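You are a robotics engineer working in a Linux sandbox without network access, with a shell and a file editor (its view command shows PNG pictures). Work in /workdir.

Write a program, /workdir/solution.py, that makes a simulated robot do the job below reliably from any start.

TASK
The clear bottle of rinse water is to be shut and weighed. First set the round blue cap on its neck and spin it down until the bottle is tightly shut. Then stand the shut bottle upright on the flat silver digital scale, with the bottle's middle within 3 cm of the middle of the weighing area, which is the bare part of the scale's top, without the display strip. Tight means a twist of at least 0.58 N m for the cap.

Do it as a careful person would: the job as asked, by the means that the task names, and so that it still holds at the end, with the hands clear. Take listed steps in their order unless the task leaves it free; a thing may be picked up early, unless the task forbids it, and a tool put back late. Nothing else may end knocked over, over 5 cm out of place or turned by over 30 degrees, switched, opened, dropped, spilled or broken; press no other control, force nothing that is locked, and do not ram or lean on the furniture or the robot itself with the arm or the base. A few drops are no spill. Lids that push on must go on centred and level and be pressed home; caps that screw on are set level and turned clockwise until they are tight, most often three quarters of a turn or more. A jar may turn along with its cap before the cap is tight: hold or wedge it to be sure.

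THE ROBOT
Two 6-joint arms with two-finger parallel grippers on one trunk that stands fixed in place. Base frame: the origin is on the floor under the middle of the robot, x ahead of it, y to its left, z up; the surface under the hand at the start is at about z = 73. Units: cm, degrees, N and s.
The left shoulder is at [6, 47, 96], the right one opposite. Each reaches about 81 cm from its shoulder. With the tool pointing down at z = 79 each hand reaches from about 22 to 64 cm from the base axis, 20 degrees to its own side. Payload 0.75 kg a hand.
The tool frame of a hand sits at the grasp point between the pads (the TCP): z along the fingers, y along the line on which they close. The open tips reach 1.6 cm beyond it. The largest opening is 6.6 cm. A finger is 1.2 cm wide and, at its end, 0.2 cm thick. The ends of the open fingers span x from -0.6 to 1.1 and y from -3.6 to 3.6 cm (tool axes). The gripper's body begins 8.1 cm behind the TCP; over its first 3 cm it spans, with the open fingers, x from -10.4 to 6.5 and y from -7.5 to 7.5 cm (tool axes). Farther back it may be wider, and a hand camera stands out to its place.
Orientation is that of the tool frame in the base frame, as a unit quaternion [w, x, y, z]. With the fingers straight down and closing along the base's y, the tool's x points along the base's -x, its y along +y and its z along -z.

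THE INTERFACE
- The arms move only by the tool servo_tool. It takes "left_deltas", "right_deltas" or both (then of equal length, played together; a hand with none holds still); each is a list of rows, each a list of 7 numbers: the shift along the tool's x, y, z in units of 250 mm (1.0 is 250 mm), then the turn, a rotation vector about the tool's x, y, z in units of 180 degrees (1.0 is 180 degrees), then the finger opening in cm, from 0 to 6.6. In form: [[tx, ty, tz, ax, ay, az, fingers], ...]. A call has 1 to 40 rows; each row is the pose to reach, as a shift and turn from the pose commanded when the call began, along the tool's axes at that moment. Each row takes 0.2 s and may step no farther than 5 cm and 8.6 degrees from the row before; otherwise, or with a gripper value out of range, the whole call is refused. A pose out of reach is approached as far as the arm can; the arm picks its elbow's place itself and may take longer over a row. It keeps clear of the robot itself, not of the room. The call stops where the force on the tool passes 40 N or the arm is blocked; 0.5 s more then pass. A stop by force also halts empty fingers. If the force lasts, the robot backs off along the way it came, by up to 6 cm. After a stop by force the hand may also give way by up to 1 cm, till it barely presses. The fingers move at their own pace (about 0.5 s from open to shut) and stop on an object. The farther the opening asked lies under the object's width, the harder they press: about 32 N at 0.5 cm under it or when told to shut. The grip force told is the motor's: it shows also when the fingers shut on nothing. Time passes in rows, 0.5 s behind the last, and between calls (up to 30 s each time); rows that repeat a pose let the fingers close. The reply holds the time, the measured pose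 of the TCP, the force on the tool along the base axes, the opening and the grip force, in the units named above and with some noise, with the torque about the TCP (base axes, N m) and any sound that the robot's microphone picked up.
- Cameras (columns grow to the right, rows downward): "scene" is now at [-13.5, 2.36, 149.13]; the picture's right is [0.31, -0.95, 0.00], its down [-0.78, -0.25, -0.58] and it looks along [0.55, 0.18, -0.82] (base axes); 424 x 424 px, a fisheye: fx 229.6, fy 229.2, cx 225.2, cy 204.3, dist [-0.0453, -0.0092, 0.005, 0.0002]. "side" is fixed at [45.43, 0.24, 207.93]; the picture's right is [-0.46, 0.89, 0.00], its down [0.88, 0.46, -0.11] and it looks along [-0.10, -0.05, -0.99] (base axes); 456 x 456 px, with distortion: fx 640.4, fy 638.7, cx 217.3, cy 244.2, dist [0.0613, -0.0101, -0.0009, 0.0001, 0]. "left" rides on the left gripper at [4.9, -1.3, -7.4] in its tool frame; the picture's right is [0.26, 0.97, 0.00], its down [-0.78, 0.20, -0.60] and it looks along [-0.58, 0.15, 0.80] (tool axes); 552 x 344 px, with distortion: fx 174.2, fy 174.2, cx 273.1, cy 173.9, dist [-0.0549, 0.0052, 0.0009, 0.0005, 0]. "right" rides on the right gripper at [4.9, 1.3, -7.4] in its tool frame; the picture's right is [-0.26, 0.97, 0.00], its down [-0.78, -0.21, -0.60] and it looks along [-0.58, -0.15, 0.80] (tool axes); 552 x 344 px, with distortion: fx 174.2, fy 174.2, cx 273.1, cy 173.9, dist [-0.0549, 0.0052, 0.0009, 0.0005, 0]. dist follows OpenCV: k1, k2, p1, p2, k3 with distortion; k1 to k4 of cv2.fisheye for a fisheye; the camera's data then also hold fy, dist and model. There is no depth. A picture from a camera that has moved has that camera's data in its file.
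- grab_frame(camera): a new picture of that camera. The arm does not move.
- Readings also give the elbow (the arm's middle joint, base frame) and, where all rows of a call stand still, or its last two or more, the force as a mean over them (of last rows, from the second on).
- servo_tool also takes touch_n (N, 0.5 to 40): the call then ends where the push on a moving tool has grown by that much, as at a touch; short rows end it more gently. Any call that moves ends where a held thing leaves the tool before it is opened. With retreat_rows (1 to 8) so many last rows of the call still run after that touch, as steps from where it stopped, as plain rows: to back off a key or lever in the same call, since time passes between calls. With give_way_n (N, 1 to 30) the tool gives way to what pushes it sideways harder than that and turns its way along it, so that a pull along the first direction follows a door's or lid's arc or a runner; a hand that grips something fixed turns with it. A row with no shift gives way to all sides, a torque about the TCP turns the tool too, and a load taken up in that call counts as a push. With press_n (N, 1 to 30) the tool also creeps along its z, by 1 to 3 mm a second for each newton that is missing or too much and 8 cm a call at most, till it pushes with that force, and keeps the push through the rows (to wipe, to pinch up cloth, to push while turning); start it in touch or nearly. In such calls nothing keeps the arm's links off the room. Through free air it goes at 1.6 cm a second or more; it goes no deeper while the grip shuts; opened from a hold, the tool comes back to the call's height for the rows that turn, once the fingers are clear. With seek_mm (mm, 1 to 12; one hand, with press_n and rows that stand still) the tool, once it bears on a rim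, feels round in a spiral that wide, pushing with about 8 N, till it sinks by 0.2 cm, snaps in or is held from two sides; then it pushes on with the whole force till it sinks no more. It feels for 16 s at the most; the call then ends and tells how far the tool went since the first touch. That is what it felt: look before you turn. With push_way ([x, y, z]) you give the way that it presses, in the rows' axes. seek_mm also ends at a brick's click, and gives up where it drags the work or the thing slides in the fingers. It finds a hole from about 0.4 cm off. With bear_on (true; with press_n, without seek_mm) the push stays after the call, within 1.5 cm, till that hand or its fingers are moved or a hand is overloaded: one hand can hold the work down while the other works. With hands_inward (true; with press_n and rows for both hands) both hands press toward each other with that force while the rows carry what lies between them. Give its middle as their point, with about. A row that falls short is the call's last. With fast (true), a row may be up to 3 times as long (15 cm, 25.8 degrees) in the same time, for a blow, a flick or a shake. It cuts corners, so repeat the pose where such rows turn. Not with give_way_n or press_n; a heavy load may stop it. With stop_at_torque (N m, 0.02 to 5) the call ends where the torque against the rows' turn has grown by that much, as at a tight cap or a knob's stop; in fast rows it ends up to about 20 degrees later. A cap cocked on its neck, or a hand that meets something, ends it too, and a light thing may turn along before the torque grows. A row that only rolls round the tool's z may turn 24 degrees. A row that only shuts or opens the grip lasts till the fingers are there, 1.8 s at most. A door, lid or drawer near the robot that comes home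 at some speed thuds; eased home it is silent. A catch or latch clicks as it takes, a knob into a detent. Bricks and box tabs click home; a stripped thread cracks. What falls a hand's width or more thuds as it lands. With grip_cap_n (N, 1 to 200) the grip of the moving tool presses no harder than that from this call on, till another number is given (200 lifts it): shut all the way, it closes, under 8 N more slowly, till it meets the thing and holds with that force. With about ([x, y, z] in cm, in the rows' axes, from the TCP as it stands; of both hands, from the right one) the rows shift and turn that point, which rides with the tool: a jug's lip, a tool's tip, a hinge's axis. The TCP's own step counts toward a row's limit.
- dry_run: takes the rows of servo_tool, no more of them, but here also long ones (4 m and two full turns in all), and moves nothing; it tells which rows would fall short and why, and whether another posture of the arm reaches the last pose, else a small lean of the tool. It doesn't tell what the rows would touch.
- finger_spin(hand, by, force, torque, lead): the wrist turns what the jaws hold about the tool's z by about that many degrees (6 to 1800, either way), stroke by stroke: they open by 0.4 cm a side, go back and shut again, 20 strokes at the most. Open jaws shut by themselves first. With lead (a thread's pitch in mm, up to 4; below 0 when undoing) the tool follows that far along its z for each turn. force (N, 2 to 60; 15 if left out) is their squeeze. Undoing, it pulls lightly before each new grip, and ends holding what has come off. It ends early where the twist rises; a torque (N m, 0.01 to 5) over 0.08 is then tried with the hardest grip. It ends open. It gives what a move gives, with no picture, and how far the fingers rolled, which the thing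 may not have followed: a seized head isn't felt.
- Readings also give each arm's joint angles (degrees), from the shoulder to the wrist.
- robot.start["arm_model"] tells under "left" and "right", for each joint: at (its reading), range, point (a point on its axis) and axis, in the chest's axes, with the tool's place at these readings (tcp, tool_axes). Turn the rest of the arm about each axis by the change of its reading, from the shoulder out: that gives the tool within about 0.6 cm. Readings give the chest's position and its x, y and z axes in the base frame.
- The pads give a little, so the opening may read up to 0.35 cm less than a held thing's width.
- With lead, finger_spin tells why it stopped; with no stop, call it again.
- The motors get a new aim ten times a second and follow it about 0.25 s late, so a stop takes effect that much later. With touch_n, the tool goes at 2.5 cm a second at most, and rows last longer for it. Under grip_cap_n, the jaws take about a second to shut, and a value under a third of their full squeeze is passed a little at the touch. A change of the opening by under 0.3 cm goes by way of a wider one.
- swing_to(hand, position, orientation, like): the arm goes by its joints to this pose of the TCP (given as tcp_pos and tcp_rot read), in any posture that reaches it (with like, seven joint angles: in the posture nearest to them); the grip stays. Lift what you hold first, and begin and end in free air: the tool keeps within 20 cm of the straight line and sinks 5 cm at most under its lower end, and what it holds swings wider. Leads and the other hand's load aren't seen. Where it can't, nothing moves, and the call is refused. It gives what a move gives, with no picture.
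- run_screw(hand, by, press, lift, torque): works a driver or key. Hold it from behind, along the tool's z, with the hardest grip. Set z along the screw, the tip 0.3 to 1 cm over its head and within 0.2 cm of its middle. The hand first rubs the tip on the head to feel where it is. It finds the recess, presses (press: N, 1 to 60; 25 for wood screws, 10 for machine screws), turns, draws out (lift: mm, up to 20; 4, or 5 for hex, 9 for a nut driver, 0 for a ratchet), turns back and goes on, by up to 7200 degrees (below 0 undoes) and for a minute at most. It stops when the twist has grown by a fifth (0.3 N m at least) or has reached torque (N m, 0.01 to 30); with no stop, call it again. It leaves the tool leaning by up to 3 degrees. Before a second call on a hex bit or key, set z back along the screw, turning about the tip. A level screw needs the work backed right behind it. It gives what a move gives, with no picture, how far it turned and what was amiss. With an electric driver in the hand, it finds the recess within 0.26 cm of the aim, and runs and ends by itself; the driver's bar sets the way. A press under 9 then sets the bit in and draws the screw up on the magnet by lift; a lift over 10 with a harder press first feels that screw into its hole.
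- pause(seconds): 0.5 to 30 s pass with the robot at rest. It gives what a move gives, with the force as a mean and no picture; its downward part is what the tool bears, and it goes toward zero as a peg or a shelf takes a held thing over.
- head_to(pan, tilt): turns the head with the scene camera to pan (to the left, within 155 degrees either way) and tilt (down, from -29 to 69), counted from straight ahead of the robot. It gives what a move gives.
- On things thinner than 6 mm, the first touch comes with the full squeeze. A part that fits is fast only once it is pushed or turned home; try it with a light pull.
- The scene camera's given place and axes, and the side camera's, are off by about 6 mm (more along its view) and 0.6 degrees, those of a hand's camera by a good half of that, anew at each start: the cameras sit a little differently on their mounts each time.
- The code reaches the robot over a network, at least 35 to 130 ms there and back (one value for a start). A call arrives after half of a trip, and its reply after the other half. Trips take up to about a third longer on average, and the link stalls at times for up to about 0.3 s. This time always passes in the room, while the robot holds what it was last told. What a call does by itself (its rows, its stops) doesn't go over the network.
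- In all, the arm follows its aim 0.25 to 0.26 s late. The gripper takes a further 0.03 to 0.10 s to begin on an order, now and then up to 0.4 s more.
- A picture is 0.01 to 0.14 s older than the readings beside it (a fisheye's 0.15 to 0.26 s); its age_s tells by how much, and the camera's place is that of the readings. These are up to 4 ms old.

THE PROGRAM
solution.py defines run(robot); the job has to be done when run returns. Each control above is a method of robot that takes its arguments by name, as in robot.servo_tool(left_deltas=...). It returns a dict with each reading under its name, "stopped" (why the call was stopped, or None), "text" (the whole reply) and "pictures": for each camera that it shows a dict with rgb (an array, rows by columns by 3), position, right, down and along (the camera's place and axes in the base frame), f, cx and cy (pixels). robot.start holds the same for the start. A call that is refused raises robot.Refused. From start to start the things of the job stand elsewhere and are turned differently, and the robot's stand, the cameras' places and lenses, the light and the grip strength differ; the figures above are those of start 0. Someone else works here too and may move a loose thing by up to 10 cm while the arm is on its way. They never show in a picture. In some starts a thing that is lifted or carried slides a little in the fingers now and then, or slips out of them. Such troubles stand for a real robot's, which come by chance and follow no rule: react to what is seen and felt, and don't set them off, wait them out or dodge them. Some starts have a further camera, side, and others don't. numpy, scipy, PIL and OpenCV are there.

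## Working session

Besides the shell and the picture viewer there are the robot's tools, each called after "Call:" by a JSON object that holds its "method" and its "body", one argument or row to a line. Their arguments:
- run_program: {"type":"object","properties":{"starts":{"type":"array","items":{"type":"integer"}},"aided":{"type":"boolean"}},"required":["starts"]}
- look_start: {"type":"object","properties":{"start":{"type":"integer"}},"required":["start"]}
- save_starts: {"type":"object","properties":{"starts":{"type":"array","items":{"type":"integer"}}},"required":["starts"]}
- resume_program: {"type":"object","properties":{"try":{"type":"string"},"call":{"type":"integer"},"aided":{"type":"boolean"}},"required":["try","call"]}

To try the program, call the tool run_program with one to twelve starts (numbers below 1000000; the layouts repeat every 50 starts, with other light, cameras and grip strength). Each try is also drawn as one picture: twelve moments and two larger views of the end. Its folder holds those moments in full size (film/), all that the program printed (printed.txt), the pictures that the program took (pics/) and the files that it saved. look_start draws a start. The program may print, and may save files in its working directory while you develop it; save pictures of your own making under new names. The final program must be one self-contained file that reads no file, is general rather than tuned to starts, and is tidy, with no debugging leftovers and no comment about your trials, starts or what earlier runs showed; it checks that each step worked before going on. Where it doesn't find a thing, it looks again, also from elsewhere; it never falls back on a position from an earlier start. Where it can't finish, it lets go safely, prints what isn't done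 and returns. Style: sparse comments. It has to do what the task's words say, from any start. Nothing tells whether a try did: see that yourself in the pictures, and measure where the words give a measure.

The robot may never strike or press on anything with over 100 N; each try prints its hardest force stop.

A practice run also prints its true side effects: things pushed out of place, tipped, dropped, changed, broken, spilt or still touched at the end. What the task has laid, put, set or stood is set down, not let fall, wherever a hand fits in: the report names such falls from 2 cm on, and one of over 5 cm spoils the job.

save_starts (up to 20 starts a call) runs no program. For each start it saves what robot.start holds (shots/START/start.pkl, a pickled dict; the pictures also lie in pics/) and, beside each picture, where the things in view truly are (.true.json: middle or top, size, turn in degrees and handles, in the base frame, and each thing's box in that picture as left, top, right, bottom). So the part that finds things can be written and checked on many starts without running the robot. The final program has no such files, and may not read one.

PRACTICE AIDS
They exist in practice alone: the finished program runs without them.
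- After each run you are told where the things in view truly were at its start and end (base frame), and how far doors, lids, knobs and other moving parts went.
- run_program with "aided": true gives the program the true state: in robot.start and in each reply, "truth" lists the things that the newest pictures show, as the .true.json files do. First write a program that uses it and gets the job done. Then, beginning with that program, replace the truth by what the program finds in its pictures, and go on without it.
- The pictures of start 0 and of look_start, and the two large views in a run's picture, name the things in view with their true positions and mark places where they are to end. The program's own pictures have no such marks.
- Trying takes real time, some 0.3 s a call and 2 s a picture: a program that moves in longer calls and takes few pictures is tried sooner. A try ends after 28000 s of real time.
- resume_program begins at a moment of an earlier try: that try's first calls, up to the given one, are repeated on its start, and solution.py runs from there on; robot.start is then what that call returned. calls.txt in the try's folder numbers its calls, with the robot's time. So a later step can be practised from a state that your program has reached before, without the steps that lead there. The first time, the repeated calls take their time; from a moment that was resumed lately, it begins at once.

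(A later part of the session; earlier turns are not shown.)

```bash
cd /workdir; cat src/c_arm.py; cat src/d_task.py
```

```text
def room_rotation(view, doubt):
    """The camera's orientation from the room's straight edges, and its weight per degree."""
    big = cv2.resize(view.grey.astype(np.uint8), None, fx=2, fy=2, interpolation=cv2.INTER_CUBIC)
    found = cv2.createLineSegmentDetector(cv2.LSD_REFINE_STD, 0.6).detect(big)[0]
    ends = np.zeros((0, 2, 2)) if found is None else (found.reshape(-1, 2, 2) - 0.5) / 2
    length = np.linalg.norm(ends[:, 0] - ends[:, 1], axis=1)
    keep = (length > 10) & view.shows(ends.mean(1))
    if keep.sum() < 15:
        return view.rot, np.zeros((3, 3))
    a, b = view.rays(ends[keep, 0]), view.rays(ends[keep, 1])
    normals, middles, noise = unit(np.cross(a, b)), unit(a + b), np.hypot(1.2 / length[keep] ** 1.25, 0.004)
    rot, every = view.rot, np.arange(len(a))
    for slack in np.minimum(doubt, (6, 6, 6, 4, 4, 3, 2, 2, 1.5, 1, 1, 0.5, 0.5, 0, 0, 0)):
        normal = normals @ rot.T
        lever = np.sqrt(np.maximum(1 - (middles @ rot.T) ** 2, 0.02))
        axis = np.abs(normal / lever).argmin(1)
        miss = (normal / lever)[every, axis]
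        spread = np.hypot(noise, np.radians(slack) / 2)
        weight = (1 / spread / (1 + (miss / spread / 2) ** 2)) ** 2
        slope = np.radians(np.cross(normal, np.eye(3)[axis]) / lever[every, axis][:, None])
        info = slope.T @ (slope * weight[:, None]) + np.eye(3) * 0.003
        rot = turn(-np.linalg.solve(info, slope.T @ (weight * miss))) @ rot
    return rot, np.linalg.cholesky(np.linalg.inv(np.linalg.inv(info) + np.eye(3) * 0.01)).T


def finger_edges(side, opening):
    return (FINGER_EDGES + [0, opening / 2, 0]) * [1, side, 1]


def dark_edge(view, ends, inside, reach=22):
    """The ends of the straight border of a dark shape nearest the given pixel line, or None."""
    normal = unit(ends[1] - ends[0])[::-1] * [1, -1]
    normal *= -np.sign(normal @ (inside - ends[0]))
    along, across = np.linspace(0, 1, 50), np.arange(-reach, reach + 0.1, 0.5)
    uv = ends[0] + along[:, None, None] * (ends[1] - ends[0]) + across[:, None] * normal
    grey = {d: sample(view.grey, uv + d * normal) for d in (-3, -1, -0.5, 0.5, 1, 3)}
    rise = np.clip((grey[1] - grey[-1]) / (grey[3] + grey[-3] + 80), 0, 0.3) * (grey[-3] < 75)
    first, last = np.indices((len(across), len(across)))
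    score = sum(row[np.round(first + (last - first) * t).astype(int)] for row, t in zip(rise, along))
    if score.max() / len(along) < 0.05:
        return None
    peaks = (score == cv2.dilate(score, np.ones((17, 17), np.uint8))) & (score > 0.75 * score.max())
    outermost = np.argmax(peaks * (1 + first + last))
    offset = np.linspace(across[first.flat[outermost]], across[last.flat[outermost]], len(along))
    for _ in range(3):
        weight = np.maximum(grey[0.5] - grey[-0.5], 0) ** 2 * (np.abs(across - offset[:, None]) < 2) + 1e-9
        seen = (weight * across).sum(1) / weight.sum(1)
        trust = np.minimum(np.sqrt(weight.max(1)), 20) / (1 + ((seen - offset) / 0.4) ** 2)
        offset = np.polyval(np.polyfit(along, seen, 1, w=trust), along)
    return ends + offset[[0, -1], None] * normal


def tool_axes(heading, pitch):
    """Fingers pointing along a heading, so many degrees below level, and closing sideways."""
    h, p = np.radians([heading, pitch])
    z = np.array([np.cos(h) * np.cos(p), np.sin(h) * np.cos(p), -np.sin(p)])
    y = np.array([-np.sin(h), np.cos(h), 0.0])
    return np.column_stack([np.cross(y, z), y, z])


class Arm:
    """One arm, moved in true coordinates: its pictures calibrate its joints and its camera's mount."""

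    def __init__(self, link, name):
        self.link, self.name = link, name
        model = link.state["arm_model"][name]
        chest, axes = np.array(link.state["chest position"]), np.array(link.state["chest axes"])
        self.real = np.linalg.norm(model["axis"], axis=1) > 0.5
        self.axes = unit(np.array(model["axis"])[self.real] @ axes)
        self.points = np.array(model["point"])[self.real] @ axes + chest
        self.home = np.array(model["at"])[self.real]
        self.home_pos = np.array(model["tcp"]) @ axes + chest
        self.home_rot = Rotation.from_matrix((np.array(model["tool_axes"]) @ axes).T).as_matrix()
        self.shoulder = self.points[1]
        self.grip, self.load, self.took_at = OPEN, None, 0.0
        self.aim = self.read_pose()
        self.offsets, self.mount = np.zeros(6), np.zeros(6)
        self.edges, self.shots, self.marks, self.current = [], [], [], {}

    def reading(self, key):
        return np.array(self.link.state[f"{self.name}_{key}"], float)

    @property
    def joints(self):
        return self.reading("joint angles")[self.real]

    @property
    def opening(self):
        return float(self.reading("opening"))

    def read_pose(self):
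        return self.reading("tcp_pos"), Rotation.from_quat(np.roll(self.reading("tcp_rot"), -1)).as_matrix()

    def forward(self, joints):
        """The tool's place and axes, and each joint's axis and point."""
        rot, shift, axes, points = np.eye(3), np.zeros(3), [], []
        for step, axis, point in zip(turn(self.axes * (joints - self.home)[:, None]), self.axes, self.points):
            axes.append(rot @ axis)
            points.append(rot @ point + shift)
            shift, rot = shift + rot @ (point - step @ point), rot @ step
        return rot @ self.home_pos + shift, rot @ self.home_rot, np.array(axes), np.array(points)

    def corrected(self, joints, pos, rot, offsets):
        read_pos, read_rot = self.forward(joints)[:2]
        true_pos, true_rot = self.forward(joints + offsets)[:2]
        return pos + true_pos - read_pos, true_rot @ read_rot.T @ rot

    def pose(self):
        return self.corrected(self.joints, *self.read_pose(), self.offsets)

    def solve(self, pos, rot):
        """True joint angles for a pose, with the elbow up and the forearm not rolled over."""
        upper, fore = np.linalg.norm(self.points[[2, 4]] - self.points[[1, 2]], axis=1)
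        wrist = self.wrist(pos, rot)
        span = min(np.linalg.norm(wrist - self.shoulder), upper + fore - 0.2)
        wrist = self.shoulder + unit(wrist - self.shoulder) * span
        joints = self.home * [1, 1, 1, 0, 0, 0]
        for _ in range(15):
            _, _, axes, points = self.forward(joints)
            slope = np.radians(np.cross(axes[:3], points[4] - points[:3])).T
            joints[:3] += np.clip(np.linalg.solve(slope, wrist - points[4]), -12, 12)
        sideways, ahead = rot[:, 2] @ axes[4], rot[:, 2] @ np.cross(axes[4], axes[3])
        joints[3] = np.degrees(np.arctan(sideways * ahead / (ahead ** 2 + 0.005)))
        for joint, column in ((4, 2), (5, 1)):
            _, now, axes, _ = self.forward(joints)
            joints[joint] = angle_about(axes[joint], now[:, column], rot[:, column])
        return joints

    def wrist(self, pos, rot):
        return pos - rot[:, 2] * np.linalg.norm(self.home_pos - self.points[4])

    def slack(self, pos, rot):
        """How much farther the arm could stretch at a pose."""
        length = np.linalg.norm(self.points[[2, 4]] - self.points[[1, 2]], axis=1).sum()
        return length - np.linalg.norm(self.wrist(pos, rot) - self.shoulder)

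    def bearing(self, point):
        return float(np.degrees(np.arctan2(point[1] - self.shoulder[1], point[0] - self.shoulder[0])))

    def steepest(self, point, back=0.0, pitch=70):
        """The hand pointing at a point from the shoulder's side, as steeply as the reach allows."""
        for pitch in range(pitch, 15, -5):
            rot = tool_axes(self.bearing(point), pitch)
            if self.slack(point - rot[:, 2] * back, rot) > (6 if pitch > 40 else 2):
                return rot
        raise Failed(f"the {self.name} arm can't reach that far")

    def carrying_pitch(self, way):
        """The pitch that keeps both the elbow and the wrist well bent all along a way."""
        def margin(pitch):
            poses = [(point, tool_axes(self.bearing(point), pitch)) for point in way]
            slacks = [self.slack(*pose) for pose in poses]
            bends = [self.solve(*pose)[4] for pose in poses]
            return min(min(slacks) / 9, (42 - max(slacks)) / 3, max(min(bends), -max(bends)) / 16, 1)

        log("margins", np.array([margin(p) for p in range(70, -1, -5)]))  # DEV
        return max(range(70, -1, -5), key=margin)

    def strain(self, joints, force):
        """How far the soft joints fall behind their aim under a force on the tool."""
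        pos, _, axes, points = self.forward(joints)
        return np.sum(axes * np.cross(force, pos - points), 1) / 100 / JOINT_STIFFNESS

    def servo(self, rows, **options):
        rows = np.array(rows, float)
        reply = self.link.call("servo_tool", **{f"{self.name}_deltas": rows.tolist()}, **options)
        pos, rot = self.aim
        self.aim = pos + rot @ rows[-1, :3] * 25, rot @ turn(rows[-1, 3:6] * 180)
        if reply["stopped"]:
            for arm in self.link.arms.values():
                arm.aim = arm.read_pose()
        elif "press_n" in options:
            self.aim = self.read_pose()
        return reply["stopped"]

    def swing(self, pos, rot):
        """Goes by the joints, where the straight way leads through a pose that the arm can't take."""
        like = np.zeros(len(self.real))
        like[self.real] = self.solve(pos, rot)
        reply = self.link.call("swing_to", hand=self.name, position=pos.tolist(), like=like.tolist(),
                               orientation=np.roll(Rotation.from_matrix(rot).as_quat(), 1).tolist())
        self.aim = self.read_pose() if reply["stopped"] else (pos, rot)
        return reply["stopped"]

    def steer(self, pos, rot, step=3.0, swing=8.0, rest=0, **options):
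        """Leads the commanded pose to a new one, on an arc about the shoulder."""
        start, axes = self.aim[0] - self.shoulder, self.aim[1]
        sweep = self.bearing(pos) - self.bearing(self.aim[0])
        back = turn(-UP * sweep)
        way, spin = back @ (pos - self.shoulder) - start, rotvec(back @ rot @ axes.T)
        length = np.hypot(np.linalg.norm(way), np.radians(sweep) * max(gap(pos, self.shoulder), gap(start, UP)))
        count = int(np.clip(np.ceil(max(length / step, np.linalg.norm(spin + UP * sweep) / swing)), 1, 38 - rest))
        pace = np.convolve(np.ones(count), np.ones(min(count, 3)))
        rows = []
        for t in np.cumsum(pace) / pace.sum():
            swung = turn(UP * sweep * t)
            shift, twist = (swung @ (start + way * t) - start) @ axes, rotvec(axes.T @ swung @ turn(spin * t) @ axes)
            rows.append([*(shift / 25), *(twist / 180), self.grip])
        return self.servo(rows + rows[-1:] * rest, **options)

    def falls_short(self, pos, rot):
        now_pos, now_rot = self.pose()
        return np.linalg.norm(now_pos - pos) > 1.5 or np.linalg.norm(rotvec(now_rot @ rot.T)) > 4

    def move(self, pos, rot, tries=1, within=0.15, load=0.0, step=3.0, rest=0):
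        """Goes to a true pose, aiming beyond it by what the joints' friction will hold back."""
        goal_pos, goal_rot = self.corrected(self.solve(pos, rot), pos, rot, -self.offsets)
        goal = self.solve(goal_pos, goal_rot)
        band = JOINT_LAG + self.strain(goal, -UP * load)
        done = stops = 0
        while done < tries:
            now_pos, now_rot = self.read_pose()
            way, spin = goal_pos - now_pos, rotvec(goal_rot @ now_rot.T)
            if done and np.linalg.norm(way) < within and np.linalg.norm(spin) < 1:
                break
            now = self.solve(now_pos, now_rot)
            behind = self.solve(*self.aim) - now  # DEV
            lag = np.clip(self.solve(*self.aim) - now, *band)
            if np.abs(behind - lag).max() > 1: log("excess", behind - lag)  # DEV
            self.aim = self.corrected(now, now_pos, now_rot, lag)
            last = min(1, 4 / (np.linalg.norm(way) + 1e-9))
            travel = goal - self.solve(goal_pos - way * last, turn(-spin * last) @ goal_rot)
            lag = np.clip(lag + 4 * travel, *band)
            stopped = self.steer(*self.corrected(goal, goal_pos, goal_rot, lag), step / 2 ** stops, rest=rest)
            if not stopped and "out of reach" in self.link.state["text"] and self.falls_short(pos, rot):
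                stopped = self.swing(*self.aim)
            # Near full stretch, friction alone can read as a force over the limit; a slower pace lessens it.
            done, stops = done + (not stopped), stops + bool(stopped)
            if stopped and ("force" not in stopped or stops > 2):
                raise Failed(f"the {self.name} arm {stopped}")
        log("move", self.name, pos, "err", self.pose()[0] - pos, rotvec(self.pose()[1] @ rot.T), "slack", self.slack(pos, rot))  # DEV

    def ease(self, lean=0.0, roll=0.0, **options):
        """Takes the strain off the joints, but for a lean downward from the shoulder, and rolls the tool."""
        pos, rot = self.read_pose()
        lag = JOINT_LAG.mean(0) + [0, lean, 0, 0, 0, 0]
        return self.steer(*self.corrected(self.joints, pos, rot @ turn(UP * roll), lag), **options)

    def fingers(self, opening):
        self.grip = opening
        self.servo([[0] * 6 + [opening]])

    def holds(self, width):
        return self.grip == 0 and abs(self.opening - width) < 0.35

    def camera(self, shot, offsets, mount):
        pos, rot = self.corrected(*shot["read"], offsets)
        return pos + rot @ (shot["place"] + mount[:3]), rot @ turn(mount[3:]) @ shot["axes"]

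    def look(self):
        """A picture from the hand, placed by the calibration, which it also improves."""
        view = View(self.link.call("grab_frame", camera=self.name)["pictures"][self.name])
        pos, rot = self.read_pose()
        shot = {"read": (self.joints, pos, rot), "place": (view.pos - pos) @ rot, "axes": rot.T @ view.rot,
                "sightings": []}
        view.pos, view.rot = shot["place"] + self.mount[:3], turn(self.mount[3:]) @ shot["axes"]
        for side in (-1, 1):
            self.trace_finger(view, shot, finger_edges(side, self.opening))
        view.pos, view.rot = self.camera(shot, self.offsets, self.mount)
        shot["room"] = room_rotation(view, 6 if len(self.shots) < 3 else 1.5)
        self.shots.append(shot)
        self.calibrate(view)
        return view

    def trace_finger(self, view, shot, edges):
        """Masks a finger out of a view placed in tool axes, and notes where its edges show."""
        uv = view.project(edges)
        if self.opening > OPEN - 0.1 and len(self.edges) < 12:
            for edge, (near, far) in zip(edges, uv):
                ends = dark_edge(view, np.array([near + 0.05 * (far - near), far]), uv.mean((0, 1)))
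                if ends is not None:
                    self.edges.append((edge, view.rays(ends) @ shot["axes"].T))
        way = unit(uv[:, 1] - uv[:, 0])
        wedge = np.vstack([uv[:, 0] - 9 * way, (uv[:, 0] + 900 * way)[::-1]]).astype(np.int32)
        cv2.fillPoly(view.free, [wedge], 0)
< truncated lines 277-472 >
...s_at)
        pos = place - UP * thing.depth - rot @ PAD
        arm.move(pos + UP * 3, rot, tries=2, within=0.3)
        arm.move(pos, rot, tries=3, within=0.2, step=0.8)
        arm.fingers(0)
        self.check_grip(arm, thing)
        arm.load, arm.took_at = thing, arm.pose()[0][2] - self.floor(place)
        return place

    def check_grip(self, arm, thing):
        if not arm.holds(thing.width):
            raise Failed(f"the {arm.name} hand has no proper hold of the {thing.name}")

    def carry(self, arm, thing, place, stops):
        """Takes a thing from where it stands through the given places, the hand swinging with the arm."""
        pos, rot = arm.pose()
        for stop in stops:
            swing = turn(UP * (arm.bearing(stop) - arm.bearing(place)))
            arm.move(stop + swing @ (pos - place), swing @ rot, tries=4, within=0.5, step=1.5,
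                     load=0 if thing is CAP else BOTTLE_WEIGHT)
            self.check_grip(arm, thing)
            if thing is SHUT_BOTTLE:
                self.check_slide(arm, thing)

    def check_slide(self, arm, thing):
        view = arm.look()
        pos, rot = arm.pose()
        gripped = pos + rot @ PAD + UP * thing.depth
        centre, _, share = fit_cap(view, [gripped - UP * drop for drop in (0, 0.9, 1.8)])
        slid = gripped[2] - centre[2]
        log("slid", slid, share)  # DEV
        if share > 0.4 and slid > 0.7:
            arm.took_at += slid
            raise Failed("the bottle has slid in the fingers")

    def release(self, arm):
        """Opens the hand; what it carries is set down first."""
        pos, rot = arm.pose()
        if arm.load is self.stage:
            self.bottle = self.standing(self.stage, pos)
        with suppress(Failed):
            if arm.opening < 1:
                arm.move(pos + UP * 3, rot)
            elif arm.load:
                down = at_height(pos, self.floor(pos) + arm.took_at - 0.2)
                arm.move(down, rot, step=0.4)
                if arm.pose()[0][2] > down[2] + 0.4 and arm.reading("force")[2] < 12:
                    arm.move(down, rot, step=0.4)
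        arm.load = None
        arm.current.clear()
        if arm.grip < OPEN:
            arm.fingers(OPEN)

    def side_spot(self):
        return self.standing(CAP, np.array([self.front + 11, max(30, self.bottle[1] + 17), 0]))

    def cap_axes(self, place):
        """The hand straight down if reach and the bottle allow it, else leaning."""
        arm = self.left
        for pitch in (90, 70, 55):
            leaning = arm.bearing(place) + np.array([0, -25, 25, -50, 50])
            headings = (10, 30, -10, 50, -30, 70, 90) if pitch == 90 else leaning
            room = [min(clearance(place + UP, rot, self.bottle), arm.slack(place + UP * 6, rot) - 1.5, 1.5)
                    for rot in (tool_axes(heading, pitch) for heading in headings)]
            log("room", pitch, np.array(room))  # DEV
            if max(room) > 0.6:
                return tool_axes(headings[np.argmax(room)], pitch)
        raise Failed("the hand can't get at the cap")

    def pick_cap(self):
        arm = self.left
        for _ in range(2):
            self.cap = self.grasp(arm, CAP, self.locate(arm, CAP, self.cap), self.cap_axes)
            place, self.cap, rot = self.cap, self.side_spot(), arm.pose()[1]
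            free = all(clearance(p + UP * 3, rot, self.bottle) > 0.5 for p in np.linspace(place, self.cap, 8))
            lift = UP * (2.2 if free else BOTTLE_HEIGHT + 3)
            self.carry(arm, CAP, place, [place + lift, self.cap + lift])
            if rot[2, 2] < -0.99:
                return
            self.release(arm)
            self.withdraw(arm)
        raise Failed("the cap can't be taken from above")

    def within_reach(self, place):
        return (self.left.slack(place, WOUND_BACK) > 5.5 and gap(place, self.right.shoulder) < 64
                and place[0] > NEAREST_HOLD and self.floor(place) == BENCH)

    def work_spot(self):
        spot = np.array([max(self.front + 6, NEAREST_HOLD + 1.5), -5, RIM])
        while spot[1] < 15 and (self.left.slack(spot, WOUND_BACK) < 8 or self.scale.distance(spot) < 7):
            spot[1] += 0.5
        return spot

    def move_bottle(self, arm, target):
        """Carries the bottle just clear of the bench, and of the scale where the way leads to it."""
        thing = self.stage

        def axes_at(place):
            route = np.linspace(place, at_height(target(), RIM), 4) + UP * 2
            return tool_axes(arm.bearing(place), arm.carrying_pitch(route))

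        place = self.bottle = self.grasp(arm, thing, self.bottle, axes_at)
        low, high = (BENCH + thing.height + 1.2 + z for z in (0, SCALE_HEIGHT))
        for _ in range(3):
            goal = target()
            way = np.linspace(place, goal, 30)
            away = self.scale.distance(way)
            over = away <= np.clip(away[0] - 0.3, 0, 7)
            inward = unit(arm.shoulder - place) * max(gap(place, arm.shoulder) - LIFT_REACH, 0)
            stops = [at_height(place + inward, low)] if place[2] < low and not over[0] else []
            if over.any():
                rise = way[max(over.argmax() - 1, 0)]
                stops += [at_height(rise, low)] * len(stops) + [at_height(rise, high)]
            stops.append(at_height(goal, high if over.any() else low))
            self.carry(arm, thing, place, stops)
            place = stops[-1]
            if away[-1] == 0:
                self.locate_scale()
            if gap(target(), goal) < 1.5:
                break
        arm.look()  # DEV
        self.release(arm)
        self.withdraw(arm)

    def bring_bottle(self):
        """Gets the open bottle to where both hands can work on it; the left hand ends with the cap."""
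        self.bottle = self.locate(self.right, self.stage, self.bottle)
        if self.within_reach(self.bottle) or gap(self.bottle, self.work_spot()) < 2:
            return
        if gap(self.bottle, self.right.shoulder) < max(gap(self.bottle, self.left.shoulder), LIFT_REACH):
            self.move_bottle(self.right, self.work_spot)
        else:
            self.clear_hands()
            self.bottle = self.locate(self.left, self.stage, self.bottle)
            self.move_bottle(self.left, self.work_spot)
            self.pick_cap()

    def hold_bottle(self):
        arm = self.right
        self.bottle, rot = self.close_in(arm, self.stage, self.bottle, lambda place: tool_axes(arm.bearing(place), 0))
        if self.left.slack(self.bottle, WOUND_BACK) < 3 or self.bottle[0] < NEAREST_HOLD - 1.5:
            raise Failed("the bottle stands where the two hands can't work on it")
        pos = at_height(self.bottle, BENCH + 11.5)
        arm.move(pos - rot[:, 2] * 7 + UP * 4, rot)
        arm.move(pos - rot[:, 2] * 4.5, rot, tries=2, within=0.3)
        arm.move(pos, rot, step=1.2)
        arm.move(pos - UP * 1.4, rot, tries=2, within=0.25, step=0.8)
        self.grip_shoulder()

    def grip_shoulder(self):
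        """The body is too wide for the jaws, so they bear down on the shoulder and pinch it there."""
        arm = self.right
        arm.grip = 0
        arm.servo([[0] * 6 + [OPEN]] * 8 + [[0] * 7] * 3, press_n=10, push_way=[1, 0, 0], bear_on=True)
        if arm.opening < 5.6:
            raise Failed("the bottle's shoulder is not between the fingers")

    def free_shoulder(self):
        """Even open, the jaws stick on the shoulder, so the left hand holds the bottle down as they rise."""
        arm = self.right
        pos, rot = arm.pose()
        if rot[2, 2] < -0.25 or pos[2] > RIM - 1:
            return
        if pos[2] < BENCH + 10.5:
            if not self.left_on_top():
                self.empty_left()
                self.take_top()
            self.left.servo([[0] * 7] * 6, press_n=10, bear_on=True)
        if arm.grip == 0:
            arm.steer(arm.aim[0] + UP * 4.5, arm.aim[1], step=1)
        arm.grip = OPEN
        pos, rot = at_height(pos, BENCH + 11.2), tool_axes(arm.bearing(pos), 0)
        arm.move(pos, rot, tries=6, within=0.4, step=1)
        if arm.pose()[0][2] < pos[2] - 0.6:
            raise Failed("the right hand doesn't come off the bottle")
        arm.move(pos - rot[:, 2] * 7, rot, step=1.5)

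    def held_cap(self, view):
        """Where the cap sits in the left hand, and its axes, in tool axes."""
        pos, rot = self.left.pose()
        centre, tilt, share = fit_cap(view, [pos + rot[:, 2]], rot=rot, held=True)
        log("held", (centre - pos) @ rot, tilt, share)  # DEV
        if share < 0.6 or abs(tilt) > 20 or not self.left.holds(CAP.width):
            raise Failed("the cap is not properly in the fingers")
        return (centre - pos) @ rot, turn([0, tilt, 0])

    def cap_is_on(self):
        held = self.held_cap(self.left.look())[0]
        pos, rot = self.left.pose()
        log("cap on?", (pos + rot @ held)[2])  # DEV
        return (pos + rot @ held)[2] < RIM + 0.8

    def set_cap(self):
        arm = self.left
        self.held_cap(arm.look())
        arm.move(at_height(arm.pose()[0], RIM + 7), arm.pose()[1])
        for _ in range(8):
            arm.move(self.bottle + UP * 7 - WOUND_BACK[:, 0] * 3, WOUND_BACK, rest=1)
            view = arm.look()
            rim = find_rim(view, self.bottle, 3)
            if rim is None:
                raise Failed("the rim is not in the left hand's view")
            self.bottle = arm.note(view, OPEN_BOTTLE.name, rim, RIM)
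            # Only downward from here: a joint that reverses would throw the press sideways.
            for over in (3, 1.7, 0.4):
                held, tilt = self.held_cap(view if over > 2 else arm.look())
                rot = WOUND_BACK @ tilt.T
                arm.move(self.bottle + UP * (CAP_HEIGHT / 2 + over) - rot @ held, rot, step=min(over, 1.5), rest=1)
            arm.servo([[0] * 7] * 10, press_n=8, seek_mm=5)
            if self.cap_is_on():
                self.stage, self.turned, arm.load = CAPPED_BOTTLE, 0.0, None
                return
            arm.move(arm.pose()[0] + UP * 3.5, arm.pose()[1])
        raise Failed("the cap doesn't go onto the neck")

    def regrip_cap(self):
        arm = self.left
        arm.ease()
        arm.fingers(CAP.width + 1.5)
        pos = arm.pose()[0]
        centre, _, share = fit_cap(arm.look(), [pos - UP])
        log("cap at", centre, centre - pos, share)  # DEV
        if share < 0.6 or gap(centre, self.bottle) > 2:
            raise Failed("the cap is not where it was set")
        arm.move(centre + UP, WOUND_BACK, tries=3, within=0.2)
        arm.fingers(0)
        self.check_grip(arm, CAP)
        if self.right.opening < 6.1:
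            self.grip_shoulder()

    def screw(self):
        arm = self.left
        for _ in range(10):
            self.regrip_cap()
            arm.ease(1.3)
            before = arm.joints[5]
            stopped = arm.ease(1.3, 110, swing=5, stop_at_torque=0.25)
            self.turned += before - arm.joints[5]
            if stopped and self.turned < 180:
                # A cap that binds this early sits askew.
                arm.ease(1.3, -25, swing=5)
            elif stopped and self.tighten():
                self.stage = SHUT_BOTTLE
                return
        raise Failed("the cap doesn't get tight")

    def tighten(self):
        arm = self.left
        self.regrip_cap()
        twists = [0.0]
        while len(twists) < 20 and np.mean(twists[-2:]) < TWIST_AIMED:
            arm.servo([[0, 0, 0, 0, 0, 3 / 180, 0]])
            twists.append(arm.reading("torque")[2])
        log("twists", self.turned, np.array(twists))  # DEV
        arm.ease()
        self.right.look()  # DEV
        return np.mean(twists[-3:]) > TWIST_NEEDED or np.mean(twists[-2:]) >= TWIST_AIMED

    def left_on_top(self):
        return self.left.load is None and self.left.holds(self.stage.width)

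    def take_top(self):
        self.withdraw(self.left)
        self.bottle = self.grasp(self.left, self.stage, self.bottle, lambda place: WOUND_BACK)
        self.left.load = None

    def empty_left(self):
        arm = self.left
        if arm.load is CAP and arm.opening > 1 and gap(arm.pose()[0], self.cap) > 3:
            self.withdraw(arm)
            arm.move(at_height(self.cap, RIM + 7), WOUND_BACK)
        self.release(arm)

    def clear_hands(self):
        self.free_shoulder()
        self.release(self.right)
        self.empty_left()
        self.park(self.left)
        self.park(self.right)

    def shut(self):
        view = self.locate_scale()
        self.bottle = self.locate(self.right, self.stage, self.bottle)
        if self.front is None:
            self.front = max(bench_edge(view), min(self.bottle[0] - 14, self.scale.centre[0] - 21))
            log("front", self.front)  # DEV
        if self.stage is OPEN_BOTTLE:
            self.park(self.right)
            self.pick_cap()
            self.bring_bottle()
            self.hold_bottle()
            self.set_cap()
        else:
            self.hold_bottle()
            self.take_top()
        self.screw()

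    def pan(self):
        """The middle of the weighing area as the right hand's camera would place it."""
        return self.scale.pan + self.camera_shift

    def off_centre(self):
        """How far the upright bottle stands from the middle of the weighing area."""
        view = self.locate_scale()
        seen = self.far_cap(view, self.stage)
        self.bottle = self.locate(self.right, self.stage, self.bottle if seen is None else seen)
        log("off centre", self.bottle - self.scale.pan, seen is not None and seen - self.scale.pan)  # DEV
        if seen is not None and gap(seen, self.bottle) < 2.5:
            self.camera_shift = at_height(self.bottle - seen, 0)
        return gap(self.bottle, self.pan())

    def weigh(self):
        for allowed in (1.8, 1.8, 2.5):
            if self.off_centre() < allowed:
                return
            self.move_bottle(self.right, self.pan)
            self.park(self.right)
        raise Failed("the bottle is not in the middle of the weighing area")

    def persist(self, step, tries):
        for _ in range(tries):
            try:
                self.clear_hands()
                step()
                return True
            except (Failed, ValueError, cv2.error) as trouble:
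                print(f"Setback: {trouble}")
                log("TROUBLE", trouble); [self.link.call("grab_frame", camera=c) for c in ("left", "right", "scene")]  # DEV
        return False


def run(robot):
    job = Job(robot)
    job.left.look()
    job.right.look()
    if not job.persist(job.shut, 8):
        print("Not done: the bottle is neither tightly shut nor on the scale.")
    elif not job.persist(job.weigh, 6):
        print("Not done: the bottle is shut, but doesn't stand in the middle of the scale.")
    if not job.persist(lambda: None, 3):
        print("Not done: the hands are not clear.")
    job.overview()  # DEV
```

```bash
cd /workdir; cat dev/e11.py; cat build.sh; cat ed.py; diff solution.py solution_027.py && echo same; wc solution.py; ls
```

```text
def run(robot):
    s = robot.start
    print("before", s["right_tcp_pos"], s["right_force"])
    if "arm_model" not in s:
        print("no model"); return
    link = Link(robot); arm = link.arms["right"]; arm.grip = 0
    pos, rot = arm.read_pose()
    F = np.array(s["right_force"])
    now = arm.solve(pos, rot)
    lag = JOINT_LAG.mean(0) + arm.strain(now, F + UP * 3)
    print("lag", lag)
    arm.aim = arm.corrected(now, pos, rot, lag)
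    goal = pos + [7.1, -15.8, 0]
    rows = []
    orig = arm.servo
    arm.servo = lambda r, **o: rows.extend(r)
    link.state["text"] = ""
    arm.move(goal, turn(UP * (arm.bearing(goal) - arm.bearing(pos))) @ rot, step=1.5, load=BOTTLE_WEIGHT)
    arm.servo = orig
    p0, r0 = arm.aim
    for row in np.array(rows)[1::2]:
        arm.steer(p0 + r0 @ row[:3] * 25, r0 @ turn(row[3:6] * 180), step=1.5)
        r = robot.grab_frame(camera="scene")
        print(arm.read_pose()[0], [(t["name"], t.get("centre"), t.get("tilt")) for t in r["truth"] if t["name"] in ("lab bottle", "digital scale")])
#!/bin/bash
# build.sh final | build.sh [extra.py]
cd /workdir
if [ "$1" = final ]; then cat src/*.py | grep -v '# DEV' > solution.py; else cat src/*.py dev/hooks.py $@ > solution.py; fi
python3 -m py_compile solution.py
def sub(f,*pairs):
    f='/workdir/'+f; s=open(f).read()
    for a,b in zip(pairs[::2],pairs[1::2]):
        assert s.count(a)==1,(s.count(a),a)
        s=s.replace(a,b)
    open(f,'w').write(s)
same
 1159  6482 54114 solution.py
__pycache__
build.sh
dev
ed.py
lg.sh
mont.py
pics
rep.py
runs
shots
solution.py
solution_027.py
src
src_013
src_020
src_022
src_025
src_027
start0
summ.py
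```

```bash
cd /workdir; sed -n 270,330p src/c_arm.py; sed -n 1,150p src/d_task.py
```

```text
                ends = dark_edge(view, np.array([near + 0.05 * (far - near), far]), uv.mean((0, 1)))
                if ends is not None:
                    self.edges.append((edge, view.rays(ends) @ shot["axes"].T))
        way = unit(uv[:, 1] - uv[:, 0])
        wedge = np.vstack([uv[:, 0] - 9 * way, (uv[:, 0] + 900 * way)[::-1]]).astype(np.int32)
        cv2.fillPoly(view.free, [wedge], 0)
        cv2.polylines(view.free, [wedge], True, 0, 7 if self.shots else 25)

    def note(self, view, name, point, z):
        """Adds a thing at a known height, seen in the newest view; gives its place."""
        if name not in self.current or gap(self.marks[self.current[name]], point) > 1.0:
            self.current[name] = len(self.marks)
            self.marks.append(at_height(point, z))
        seen = view.local(point)
        self.shots[-1]["sightings"].append((self.current[name], seen))
        self.calibrate(view)
        place = view.on_level(view.pixels(seen), z)[0]
        log("note", self.name, name, "raw", point, "now", view.pos + view.rot @ seen, place, truth(name), self.offsets, self.mount)  # DEV
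        return place

    def calibrate(self, view):
        def misses(x):
            offsets, mount, marks = x[:6], x[6:12], x[12:].reshape(-1, 2)
            out = [offsets / [1.5, 1.5, 1.5, 4, 3, 4], mount / [0.4, 0.3, 0.5, 0.25, 0.25, 0.25],
                   (self.forward(self.home + offsets)[0] - self.home_pos) / 0.5]
            twist = turn(mount[3:])
            for edge, rays in self.edges:
                out.append(rays @ twist.T @ unit(np.cross(*(edge - self.shots[0]["place"] - mount[:3]))) / 0.003)
            for shot in self.shots[-16:]:
                pos, rot = self.camera(shot, offsets, mount)
                out.append(shot["room"][1] @ rotvec(rot @ shot["room"][0].T))
                for mark, seen in shot["sightings"]:
                    expected = (at_height(marks[mark], self.marks[mark][2]) - pos) @ rot
                    far = np.linalg.norm(expected)
                    out.append((unit(expected) - unit(seen)) * far / (0.03 + 0.003 * far))
                    out.append([(far - np.linalg.norm(seen)) / (0.04 + 0.0006 * far ** 2)])
            return np.concatenate(out)

        x = np.concatenate([self.offsets, self.mount, *(mark[:2] for mark in self.marks)])
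        for _ in range(2):
            miss = misses(x)
            slope = np.column_stack([(misses(x + d) - miss) / 1e-3 for d in np.eye(len(x)) * 1e-3])
            step = np.zeros(len(x))
            for scale in (50, 10, 5, 3, 3, 3):
                weight = 1 / np.hypot(1, (miss + slope @ step) / scale)
                step = -np.linalg.lstsq(slope * weight[:, None], miss * weight, rcond=None)[0]
            x = x + step
        self.offsets, self.mount = x[:6], x[6:12]
        self.marks = [at_height(xy, mark[2]) for xy, mark in zip(x[12:].reshape(-1, 2), self.marks)]
        view.pos, view.rot = self.camera(self.shots[-1], self.offsets, self.mount)


class Link:
    """The robot and its newest readings."""

    def __init__(self, robot):
        self.robot, self.state = robot, dict(robot.start)
        self.arms = {name: Arm(self, name) for name in ("left", "right")}

    def call(self, control, **arguments):
        try:
# The height is that of the rim or of the cap's middle; the width is what the fingers close on.
Thing = namedtuple("Thing", "name find height width depth")
CAP = Thing("cap", find_cap, CAP_HEIGHT / 2, 4.5, -0.3)
OPEN_BOTTLE = Thing("open bottle", find_rim, BOTTLE_HEIGHT, 3.65, 0.8)
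CAPPED_BOTTLE = Thing("capped bottle", find_cap, BOTTLE_HEIGHT - 0.45, 4.5, -0.4)
SHUT_BOTTLE = Thing("shut bottle", find_cap, BOTTLE_HEIGHT - 0.7, 4.5, 0.2)
WOUND_BACK = tool_axes(75, 90)


def clearance(pos, rot, bottle):
    """The least distance between the open gripper and the bottle."""
    profile = [(z, BOTTLE_RADIUS) for z in (1, 3.5, 6, 8.5)] + [(10, 2.7), (11.5, 2), (BOTTLE_HEIGHT, 2)]
    points = (np.vstack([at_height(bottle, BENCH + z) + circle(16) * r for z, r in profile]) - pos) @ rot
    boxes = [([-10.4, -7.5, -20], [6.5, 7.5, -7]), ([-3, -6, -7], [3, 6, -2]), ([-1.5, -4.8, -2], [1.7, 4.8, 1.6])]
    return min(np.linalg.norm(points - np.clip(points, *box), axis=1).min() for box in boxes)


class Job:
    def __init__(self, robot):
        self.link = Link(robot)
        self.left, self.right = self.link.arms.values()
        self.cap = self.bottle = self.scale = self.head = None
        self.stage, self.turned = OPEN_BOTTLE, 0.0
        self.front, self.camera_shift = None, np.zeros(3)

    def floor(self, point):
        return BENCH + SCALE_HEIGHT * (self.scale.distance(point) == 0)

    def standing(self, thing, point):
        return at_height(point, self.floor(point) + thing.height)

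    def overview(self, pan=0):
        if pan != self.head:
            self.link.call("head_to", pan=pan, tilt=52)
            self.head = pan
        view = View(self.link.call("grab_frame", camera="scene")["pictures"]["scene"])
        view.rot = room_rotation(view, 1)[0]
        return view

    def look_at(self, arm, point, back):
        rot = arm.steepest(point, back, 85)
        pos = point - rot[:, 2] * back
        arm.move(at_height(pos, max(pos[2], RIM + 7)), rot, step=4, rest=1)
        return arm.look()

    def see(self, arm, thing, near, view):
        found = thing.find(view, self.standing(thing, near), 13)
        log("see", thing.name, found, getattr(view, "dbg", ""))  # DEV
        return None if found is None else arm.note(view, thing.name, found, self.standing(thing, found)[2])

    def see_from_above(self, arm, thing, near):
        near = self.standing(thing, near)
        return self.see(arm, thing, near, self.look_at(arm, near, max(12, RIM + 7 - near[2])))

    def far_cap(self, view, thing):
        """The cap's place as the head camera shows it, or None."""
        found = find_cap(view, np.array([40, 0, BENCH + thing.height]), 50)
        if found is None:
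            return None
        uv = view.project(found)
        raised, low = (view.on_level(uv, BENCH + lift + thing.height)[0] for lift in (SCALE_HEIGHT, 0))
        return raised if self.floor(raised) > BENCH else low

    def locate_scale(self):
        def views():
            yield from map(self.overview, HEAD_PANS)
            if self.right.grip:
                yield from (self.look_at(self.right, np.array([42, y, BENCH]), 30) for y in (-25, -10, -40))

        area = ((45, -15), 34) if self.scale is None else (self.scale.centre, 14)
        for view in views():
            scale = find_scale(view, *area)
            log("scale", scale and scale.pan, view.dbg, truth("scale"))  # DEV
            if scale is not None:
                self.scale = scale
                return view
        raise Failed("the scale was not found")

    def locate(self, arm, thing, last):
        def guesses():
            if last is not None:
                yield from (last, last + unit(arm.shoulder - last) * 10)
            for pan in HEAD_PANS:
                self.park(arm)
                view = self.overview(pan)
                if thing is not OPEN_BOTTLE:
                    yield self.far_cap(view, thing)
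                if thing is not CAP:
                    yield from bottle_guesses(view)
            for y in np.sign(arm.shoulder[1]) * np.array([-12, 5, 22, 39]):
                yield from np.array([[34, y, BENCH], [50, y, BENCH]])

        tried = []
        for guess in guesses():
            if guess is None:
                continue
            # The hand stays short of what stands behind the scale.
            guess = np.array([min(guess[0], self.scale.centre[0] + 14), *guess[1:]])
            if gap(guess, arm.shoulder) < 88 and all(gap(guess, other) > 3 for other in tried):
                tried.append(guess)
                found = self.see_from_above(arm, thing, guess)
                if found is not None:
                    return found
        raise Failed(f"the {thing.name} was not found")

    def withdraw(self, arm):
        pos, rot = arm.pose()
        if pos[2] < RIM + 5:
            arm.move(pos + UP * 4, rot)
            arm.move(at_height(pos - rot[:, 2] * 4, RIM + 8), rot)

    def park(self, arm):
        self.withdraw(arm)
        pos = np.array([38, arm.shoulder[1] * 0.77, RIM + 10])
        if np.linalg.norm(arm.pose()[0] - pos) > 2:
            arm.move(pos, tool_axes(arm.bearing(pos), 85), step=4.5)
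        arm.current.clear()

    def close_in(self, arm, thing, place, axes_at):
        """Brings the hand just over a thing, following it if it has moved; gives its place and the hand's axes."""
        for _ in range(4):
            rot = axes_at(place)
            facing = rot if rot[2, 2] < -0.7 else arm.steepest(place + UP * 5)
            arm.move(place + UP * (5.5 - thing.depth) - facing @ PAD, facing, rest=1)
            seen = self.see(arm, thing, place, arm.look())
            if seen is not None and gap(seen, place) < 1.5:
                return seen, rot
            self.withdraw(arm)
            place = self.locate(arm, thing, place if seen is None else seen)
        raise Failed(f"the {thing.name} doesn't stay in view")

    def grasp(self, arm, thing, place, axes_at):
        place, rot = self.close_in(arm, thing, place, axes_at)
        pos = place - UP * thing.depth - rot @ PAD
        arm.move(pos + UP * 3, rot, tries=2, within=0.3)
        arm.move(pos, rot, tries=3, within=0.2, step=0.8)
        arm.fingers(0)
        self.check_grip(arm, thing)
        arm.load, arm.took_at = thing, arm.pose()[0][2] - self.floor(place)
        return place

    def check_grip(self, arm, thing):
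        if not arm.holds(thing.width):
            raise Failed(f"the {arm.name} hand has no proper hold of the {thing.name}")

    def carry(self, arm, thing, place, stops):
        """Takes a thing from where it stands through the given places, the hand swinging with the arm."""
        pos, rot = arm.pose()
        for stop in stops:
            swing = turn(UP * (arm.bearing(stop) - arm.bearing(place)))
```

```bash
cd /workdir; sed -n 1,80p src/a_view.py; cat dev/hooks.py; cat dev/t22.py; cat rep.py; cat lg.sh
```

```text
"""Screws the blue cap onto the rinse bottle, then stands the bottle on the scale."""
from collections import namedtuple
from contextlib import suppress

import cv2
import numpy as np
from scipy.ndimage import binary_dilation, binary_opening, gaussian_filter, map_coordinates
from scipy.optimize import least_squares
from scipy.spatial.transform import Rotation

BENCH = 73.0
CAP_RADIUS, CAP_HEIGHT = 2.28, 2.6
BOTTLE_RADIUS, BOTTLE_HEIGHT, RIM_RADIUS = 3.5, 13.6, 1.7
SCALE_HALF, SCALE_HEIGHT, PAN_OFFSET = np.array([11.0, 8.5]), 1.8, 1.8
RIM = BENCH + BOTTLE_HEIGHT
OPEN = 6.6
# Any nearer, a level hand would meet the robot's own platform.
NEAREST_HOLD = 32.5
# Any farther from its shoulder, an arm drags the bottle instead of lifting it.
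LIFT_REACH = 66.5
HEAD_PANS = (0, -30, 30)
# Twists as the wrist reads them: its friction adds to what the cap gets.
TWIST_AIMED, TWIST_NEEDED = 0.92, 0.78
PAD = np.array([0.3, 0.0, 0.6])
BOTTLE_WEIGHT = 3.5
JOINT_STIFFNESS = 2.4
JOINT_LAG = np.array([[-0.14, -2.15, -0.85, -0.2, -0.25, -0.2], [0.14, -0.1, 0.2, 0.2, 0.25, 0.2]])
UP = np.array([0.0, 0.0, 1.0])
# The inner and the outer straight edge of a finger, in tool axes, y counted from its pad.
FINGER_EDGES = np.array([[[-0.12, 0.0, 1.0], [-1.76, 0.45, -3.5]], [[1.02, 0.5, 1.0], [1.68, 1.61, -2.0]]])


class Failed(Exception):
    pass


def unit(v):
    v = np.asarray(v, float)
    return v / (np.linalg.norm(v, axis=-1, keepdims=True) + 1e-12)


def turn(rotvec):
    return Rotation.from_rotvec(rotvec, degrees=True).as_matrix()


def rotvec(matrix):
    return Rotation.from_matrix(matrix).as_rotvec(degrees=True)


def angle_about(axis, a, b):
    return np.degrees(np.arctan2(axis @ np.cross(a, b), a @ b - (a @ axis) * (b @ axis)))


def at_height(point, z):
    return np.array([point[0], point[1], z], float)


def gap(a, b):
    return float(np.hypot(a[0] - b[0], a[1] - b[1]))


def circle(count):
    angle = np.arange(count) * 2 * np.pi / count
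    return np.column_stack([np.cos(angle), np.sin(angle), np.zeros(count)])


def sample(image, uv, order=1):
    return map_coordinates(image, [uv[..., 1], uv[..., 0]], order=order, mode="nearest")


class View:
    """A picture with its lens and the best known pose of its camera."""

    def __init__(self, picture):
        self.rgb = np.asarray(picture["rgb"], np.float32)
        self.grey = self.rgb.mean(2)
        self.pos = np.array(picture["position"], float)
        axes = np.column_stack([picture[k] for k in ("right", "down", "along")])
        self.rot = Rotation.from_matrix(axes).as_matrix()
        self.focal = np.array([picture["f"], picture.get("fy", picture["f"])], float)
import pickle
np.set_printoptions(suppress=True,linewidth=200,precision=2)
_log=None; _n=[0]; _T={}
def log(*a):
    global _log
    if _log is None: _log=open('log.txt','w')
    print(*[round(float(x),2) if isinstance(x,(float,np.floating)) else x for x in a],file=_log,flush=True)
def truth(name):
    t=_T.get({'rim':'lab bottle','open bottle':'lab bottle','capped bottle':'cap','shut bottle':'cap','scale':'digital scale pan'}.get(name,name))
    return '' if t is None else f"T{t.get('centre',t.get('top'))} y{t.get('yaw')} t{t.get('tilt')}"
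def record(control,args,r,link):
    _n[0]+=1
    for t in r.get('truth') or []: _T[t['name']]=t
    if control=='grab_frame':
        d={k:v for k,v in link.state.items() if k!='pictures'}; d['pic']=r['pictures'][args['camera']]
        d['cal']={h:(a.offsets,a.mount) for h,a in getattr(link,'arms',{}).items()}
        pickle.dump(d,open(f"v{_n[0]:03d}_{args['camera']}.pkl",'wb')); log(f"#{_n[0]} pic",args['camera'],*((truth('cap'),truth('rim')) if r.get('truth') else ())); return
    h=args.get('hand') or ('left' if 'left_deltas' in args else 'right')
    extra=[l for l in r['text'].split('\n') if not l.startswith(('t:','left_','right_','chest','head','left joints','right joints'))]
    o={k:v for k,v in args.items() if 'deltas' not in k}
    a=getattr(link,'arms',{}).get(h); oh='left' if h=='right' else 'right'
    log(f"  #{_n[0]} t{r['t']}",'' if control=='servo_tool' else control,h[0],o or '',*((a.pose()[0],'j6',a.joints[5]) if a else ()),'F',r[h+'_force'],'Mz',r[h+'_torque'][2],'w',r[h+'_opening'],r[h+'_grasp_force'],'|',r[oh+'_opening'],r[oh+'_torque'][2],r[oh+'_force'][2],r['stopped'] or '',*[e for e in extra if not r['stopped'] or r['stopped'] not in e])
import glob,re,sys,numpy as np
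np.set_printoptions(precision=1,suppress=True)
def vec(s): return np.array([float(x) for x in re.split('[ ,]+',s.strip())])
out=[]
for r in sorted(glob.glob(f'runs/{sys.argv[1]}*/log.txt')):
    L=[re.sub(' +',' ',l.rstrip()) for l in open(r)]
    for i,l in enumerate(L):
        if not l.startswith('margins'): continue
        m=vec(l[l.index('[')+1:-1]); pitch=70-5*int(m.argmax())
        grip=None;res='';errs=[];F=[];zs=[]
        for k in L[i+1:i+60]:
            if k.startswith('margins'): break
            if k.startswith('note') and grip is None: kind=k.split()[2]
            g=re.match(r' #\d+ t(\S+) ([rl]) \[(.*?)\].*F \[(.*?)\].* w (\S+) (\S+)',k)
            if g and grip is None and float(g[6])>10: grip=vec(g[3]); h=g[2]; continue
            if grip is None: continue
            if g and float(g[5])>6.5: break
            if g: F.append(np.linalg.norm(vec(g[4]))); zs.append(vec(g[3])[2]-grip[2])
            if 'passed its' in k: res+=' FSTOP'
            if k.startswith('TROUBLE'): res+=' '+k[-20:]; break
        if grip is None: continue
        gp=np.hypot(grip[0]-6,grip[1]+(47 if h=='r' else -47))
        out.append((gp,f"{h} other {np.hypot(grip[0]-6,grip[1]-(47 if h=='r' else -47)):.0f} {kind} {r[5:-8]} p{pitch} F{max(F+[0]):.0f} {np.array(zs[:6])}{res}"))
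for g,s in sorted(out):
    if g>float(sys.argv[2]): print('%.1f'%g,s)
import sys,glob,re,pickle,numpy as np
for r in sorted(sum([glob.glob(f'/workdir/runs/{a}*') for a in sys.argv[1:]],[]),key=lambda r:(r.split('_')[0],int(r.split('start')[-1]))):
    L=[re.sub(r' \]',']',re.sub(r'\[ ','[',re.sub(' +',' ',l.rstrip()))) for l in open(r+'/log.txt')]
    out=[]
    for i,l in enumerate(L):
        if 'passed its limit' in l and not l.startswith('TR'): out.append('FSTOP'+l.split()[0])
        if 'left the tool' in l and not l.startswith('TR'): out.append('SLIP'+l.split()[0])
        if 'swing_to' in l: out.append('SWING'+l.split()[0])
        if 'push_way' in l: out.append('hold '+re.search(r' w (\S+ \S+)',l)[1])
        if l.startswith('cap on?'): out.append('on '+l.split()[-1])
        if l.startswith('held') and abs(float(l.split()[-2]))>4 and 'tilt' not in ' '.join(out[-1:]): out.append('tilt '+l.split()[-2])
        if l.startswith('twists'): out.append(l[7:]+' rw '+L[i-1].split('|')[1].split()[0])
        if l.startswith('slid') and (abs(float(l.split()[1]))>0.45 or float(l.split()[2])<0.7): out.append(l)
        if l.startswith('off centre'): last=l
        if l.startswith('see') and 'None' in l: out.append('MISS '+l[4:9]+[k for k in L[:i] if ' pic ' in k][-1].split()[0])
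        if l.startswith('scale None'): out.append('NOSCALE')
        if l.startswith('TROUBLE'): out.append('\n   !! '+[k for k in L[:i] if k.lstrip().startswith('#')][-1][:42]+' '+l[8:110]+' '+str([k.split(' ',3)[-1] for k in L[i:] if ' pic ' in k][2:3])+'\n   ')
    print('==',r.split('/')[-1],'; '.join(out),locals().pop('last',''),*[l for l in open(r+'/printed.txt') if l.startswith('Not')])
#!/bin/bash
# lg.sh run [from-pattern] [n]
sed 's/  */ /g; s/\[ /[/g; s/ \]/]/g; s/; the commanded pose is now the measured one//' /workdir/runs/$1/log.txt | grep -A${3:-1000} -m1 -- "${2:-.}" | cut -c1-${W:-190}
```

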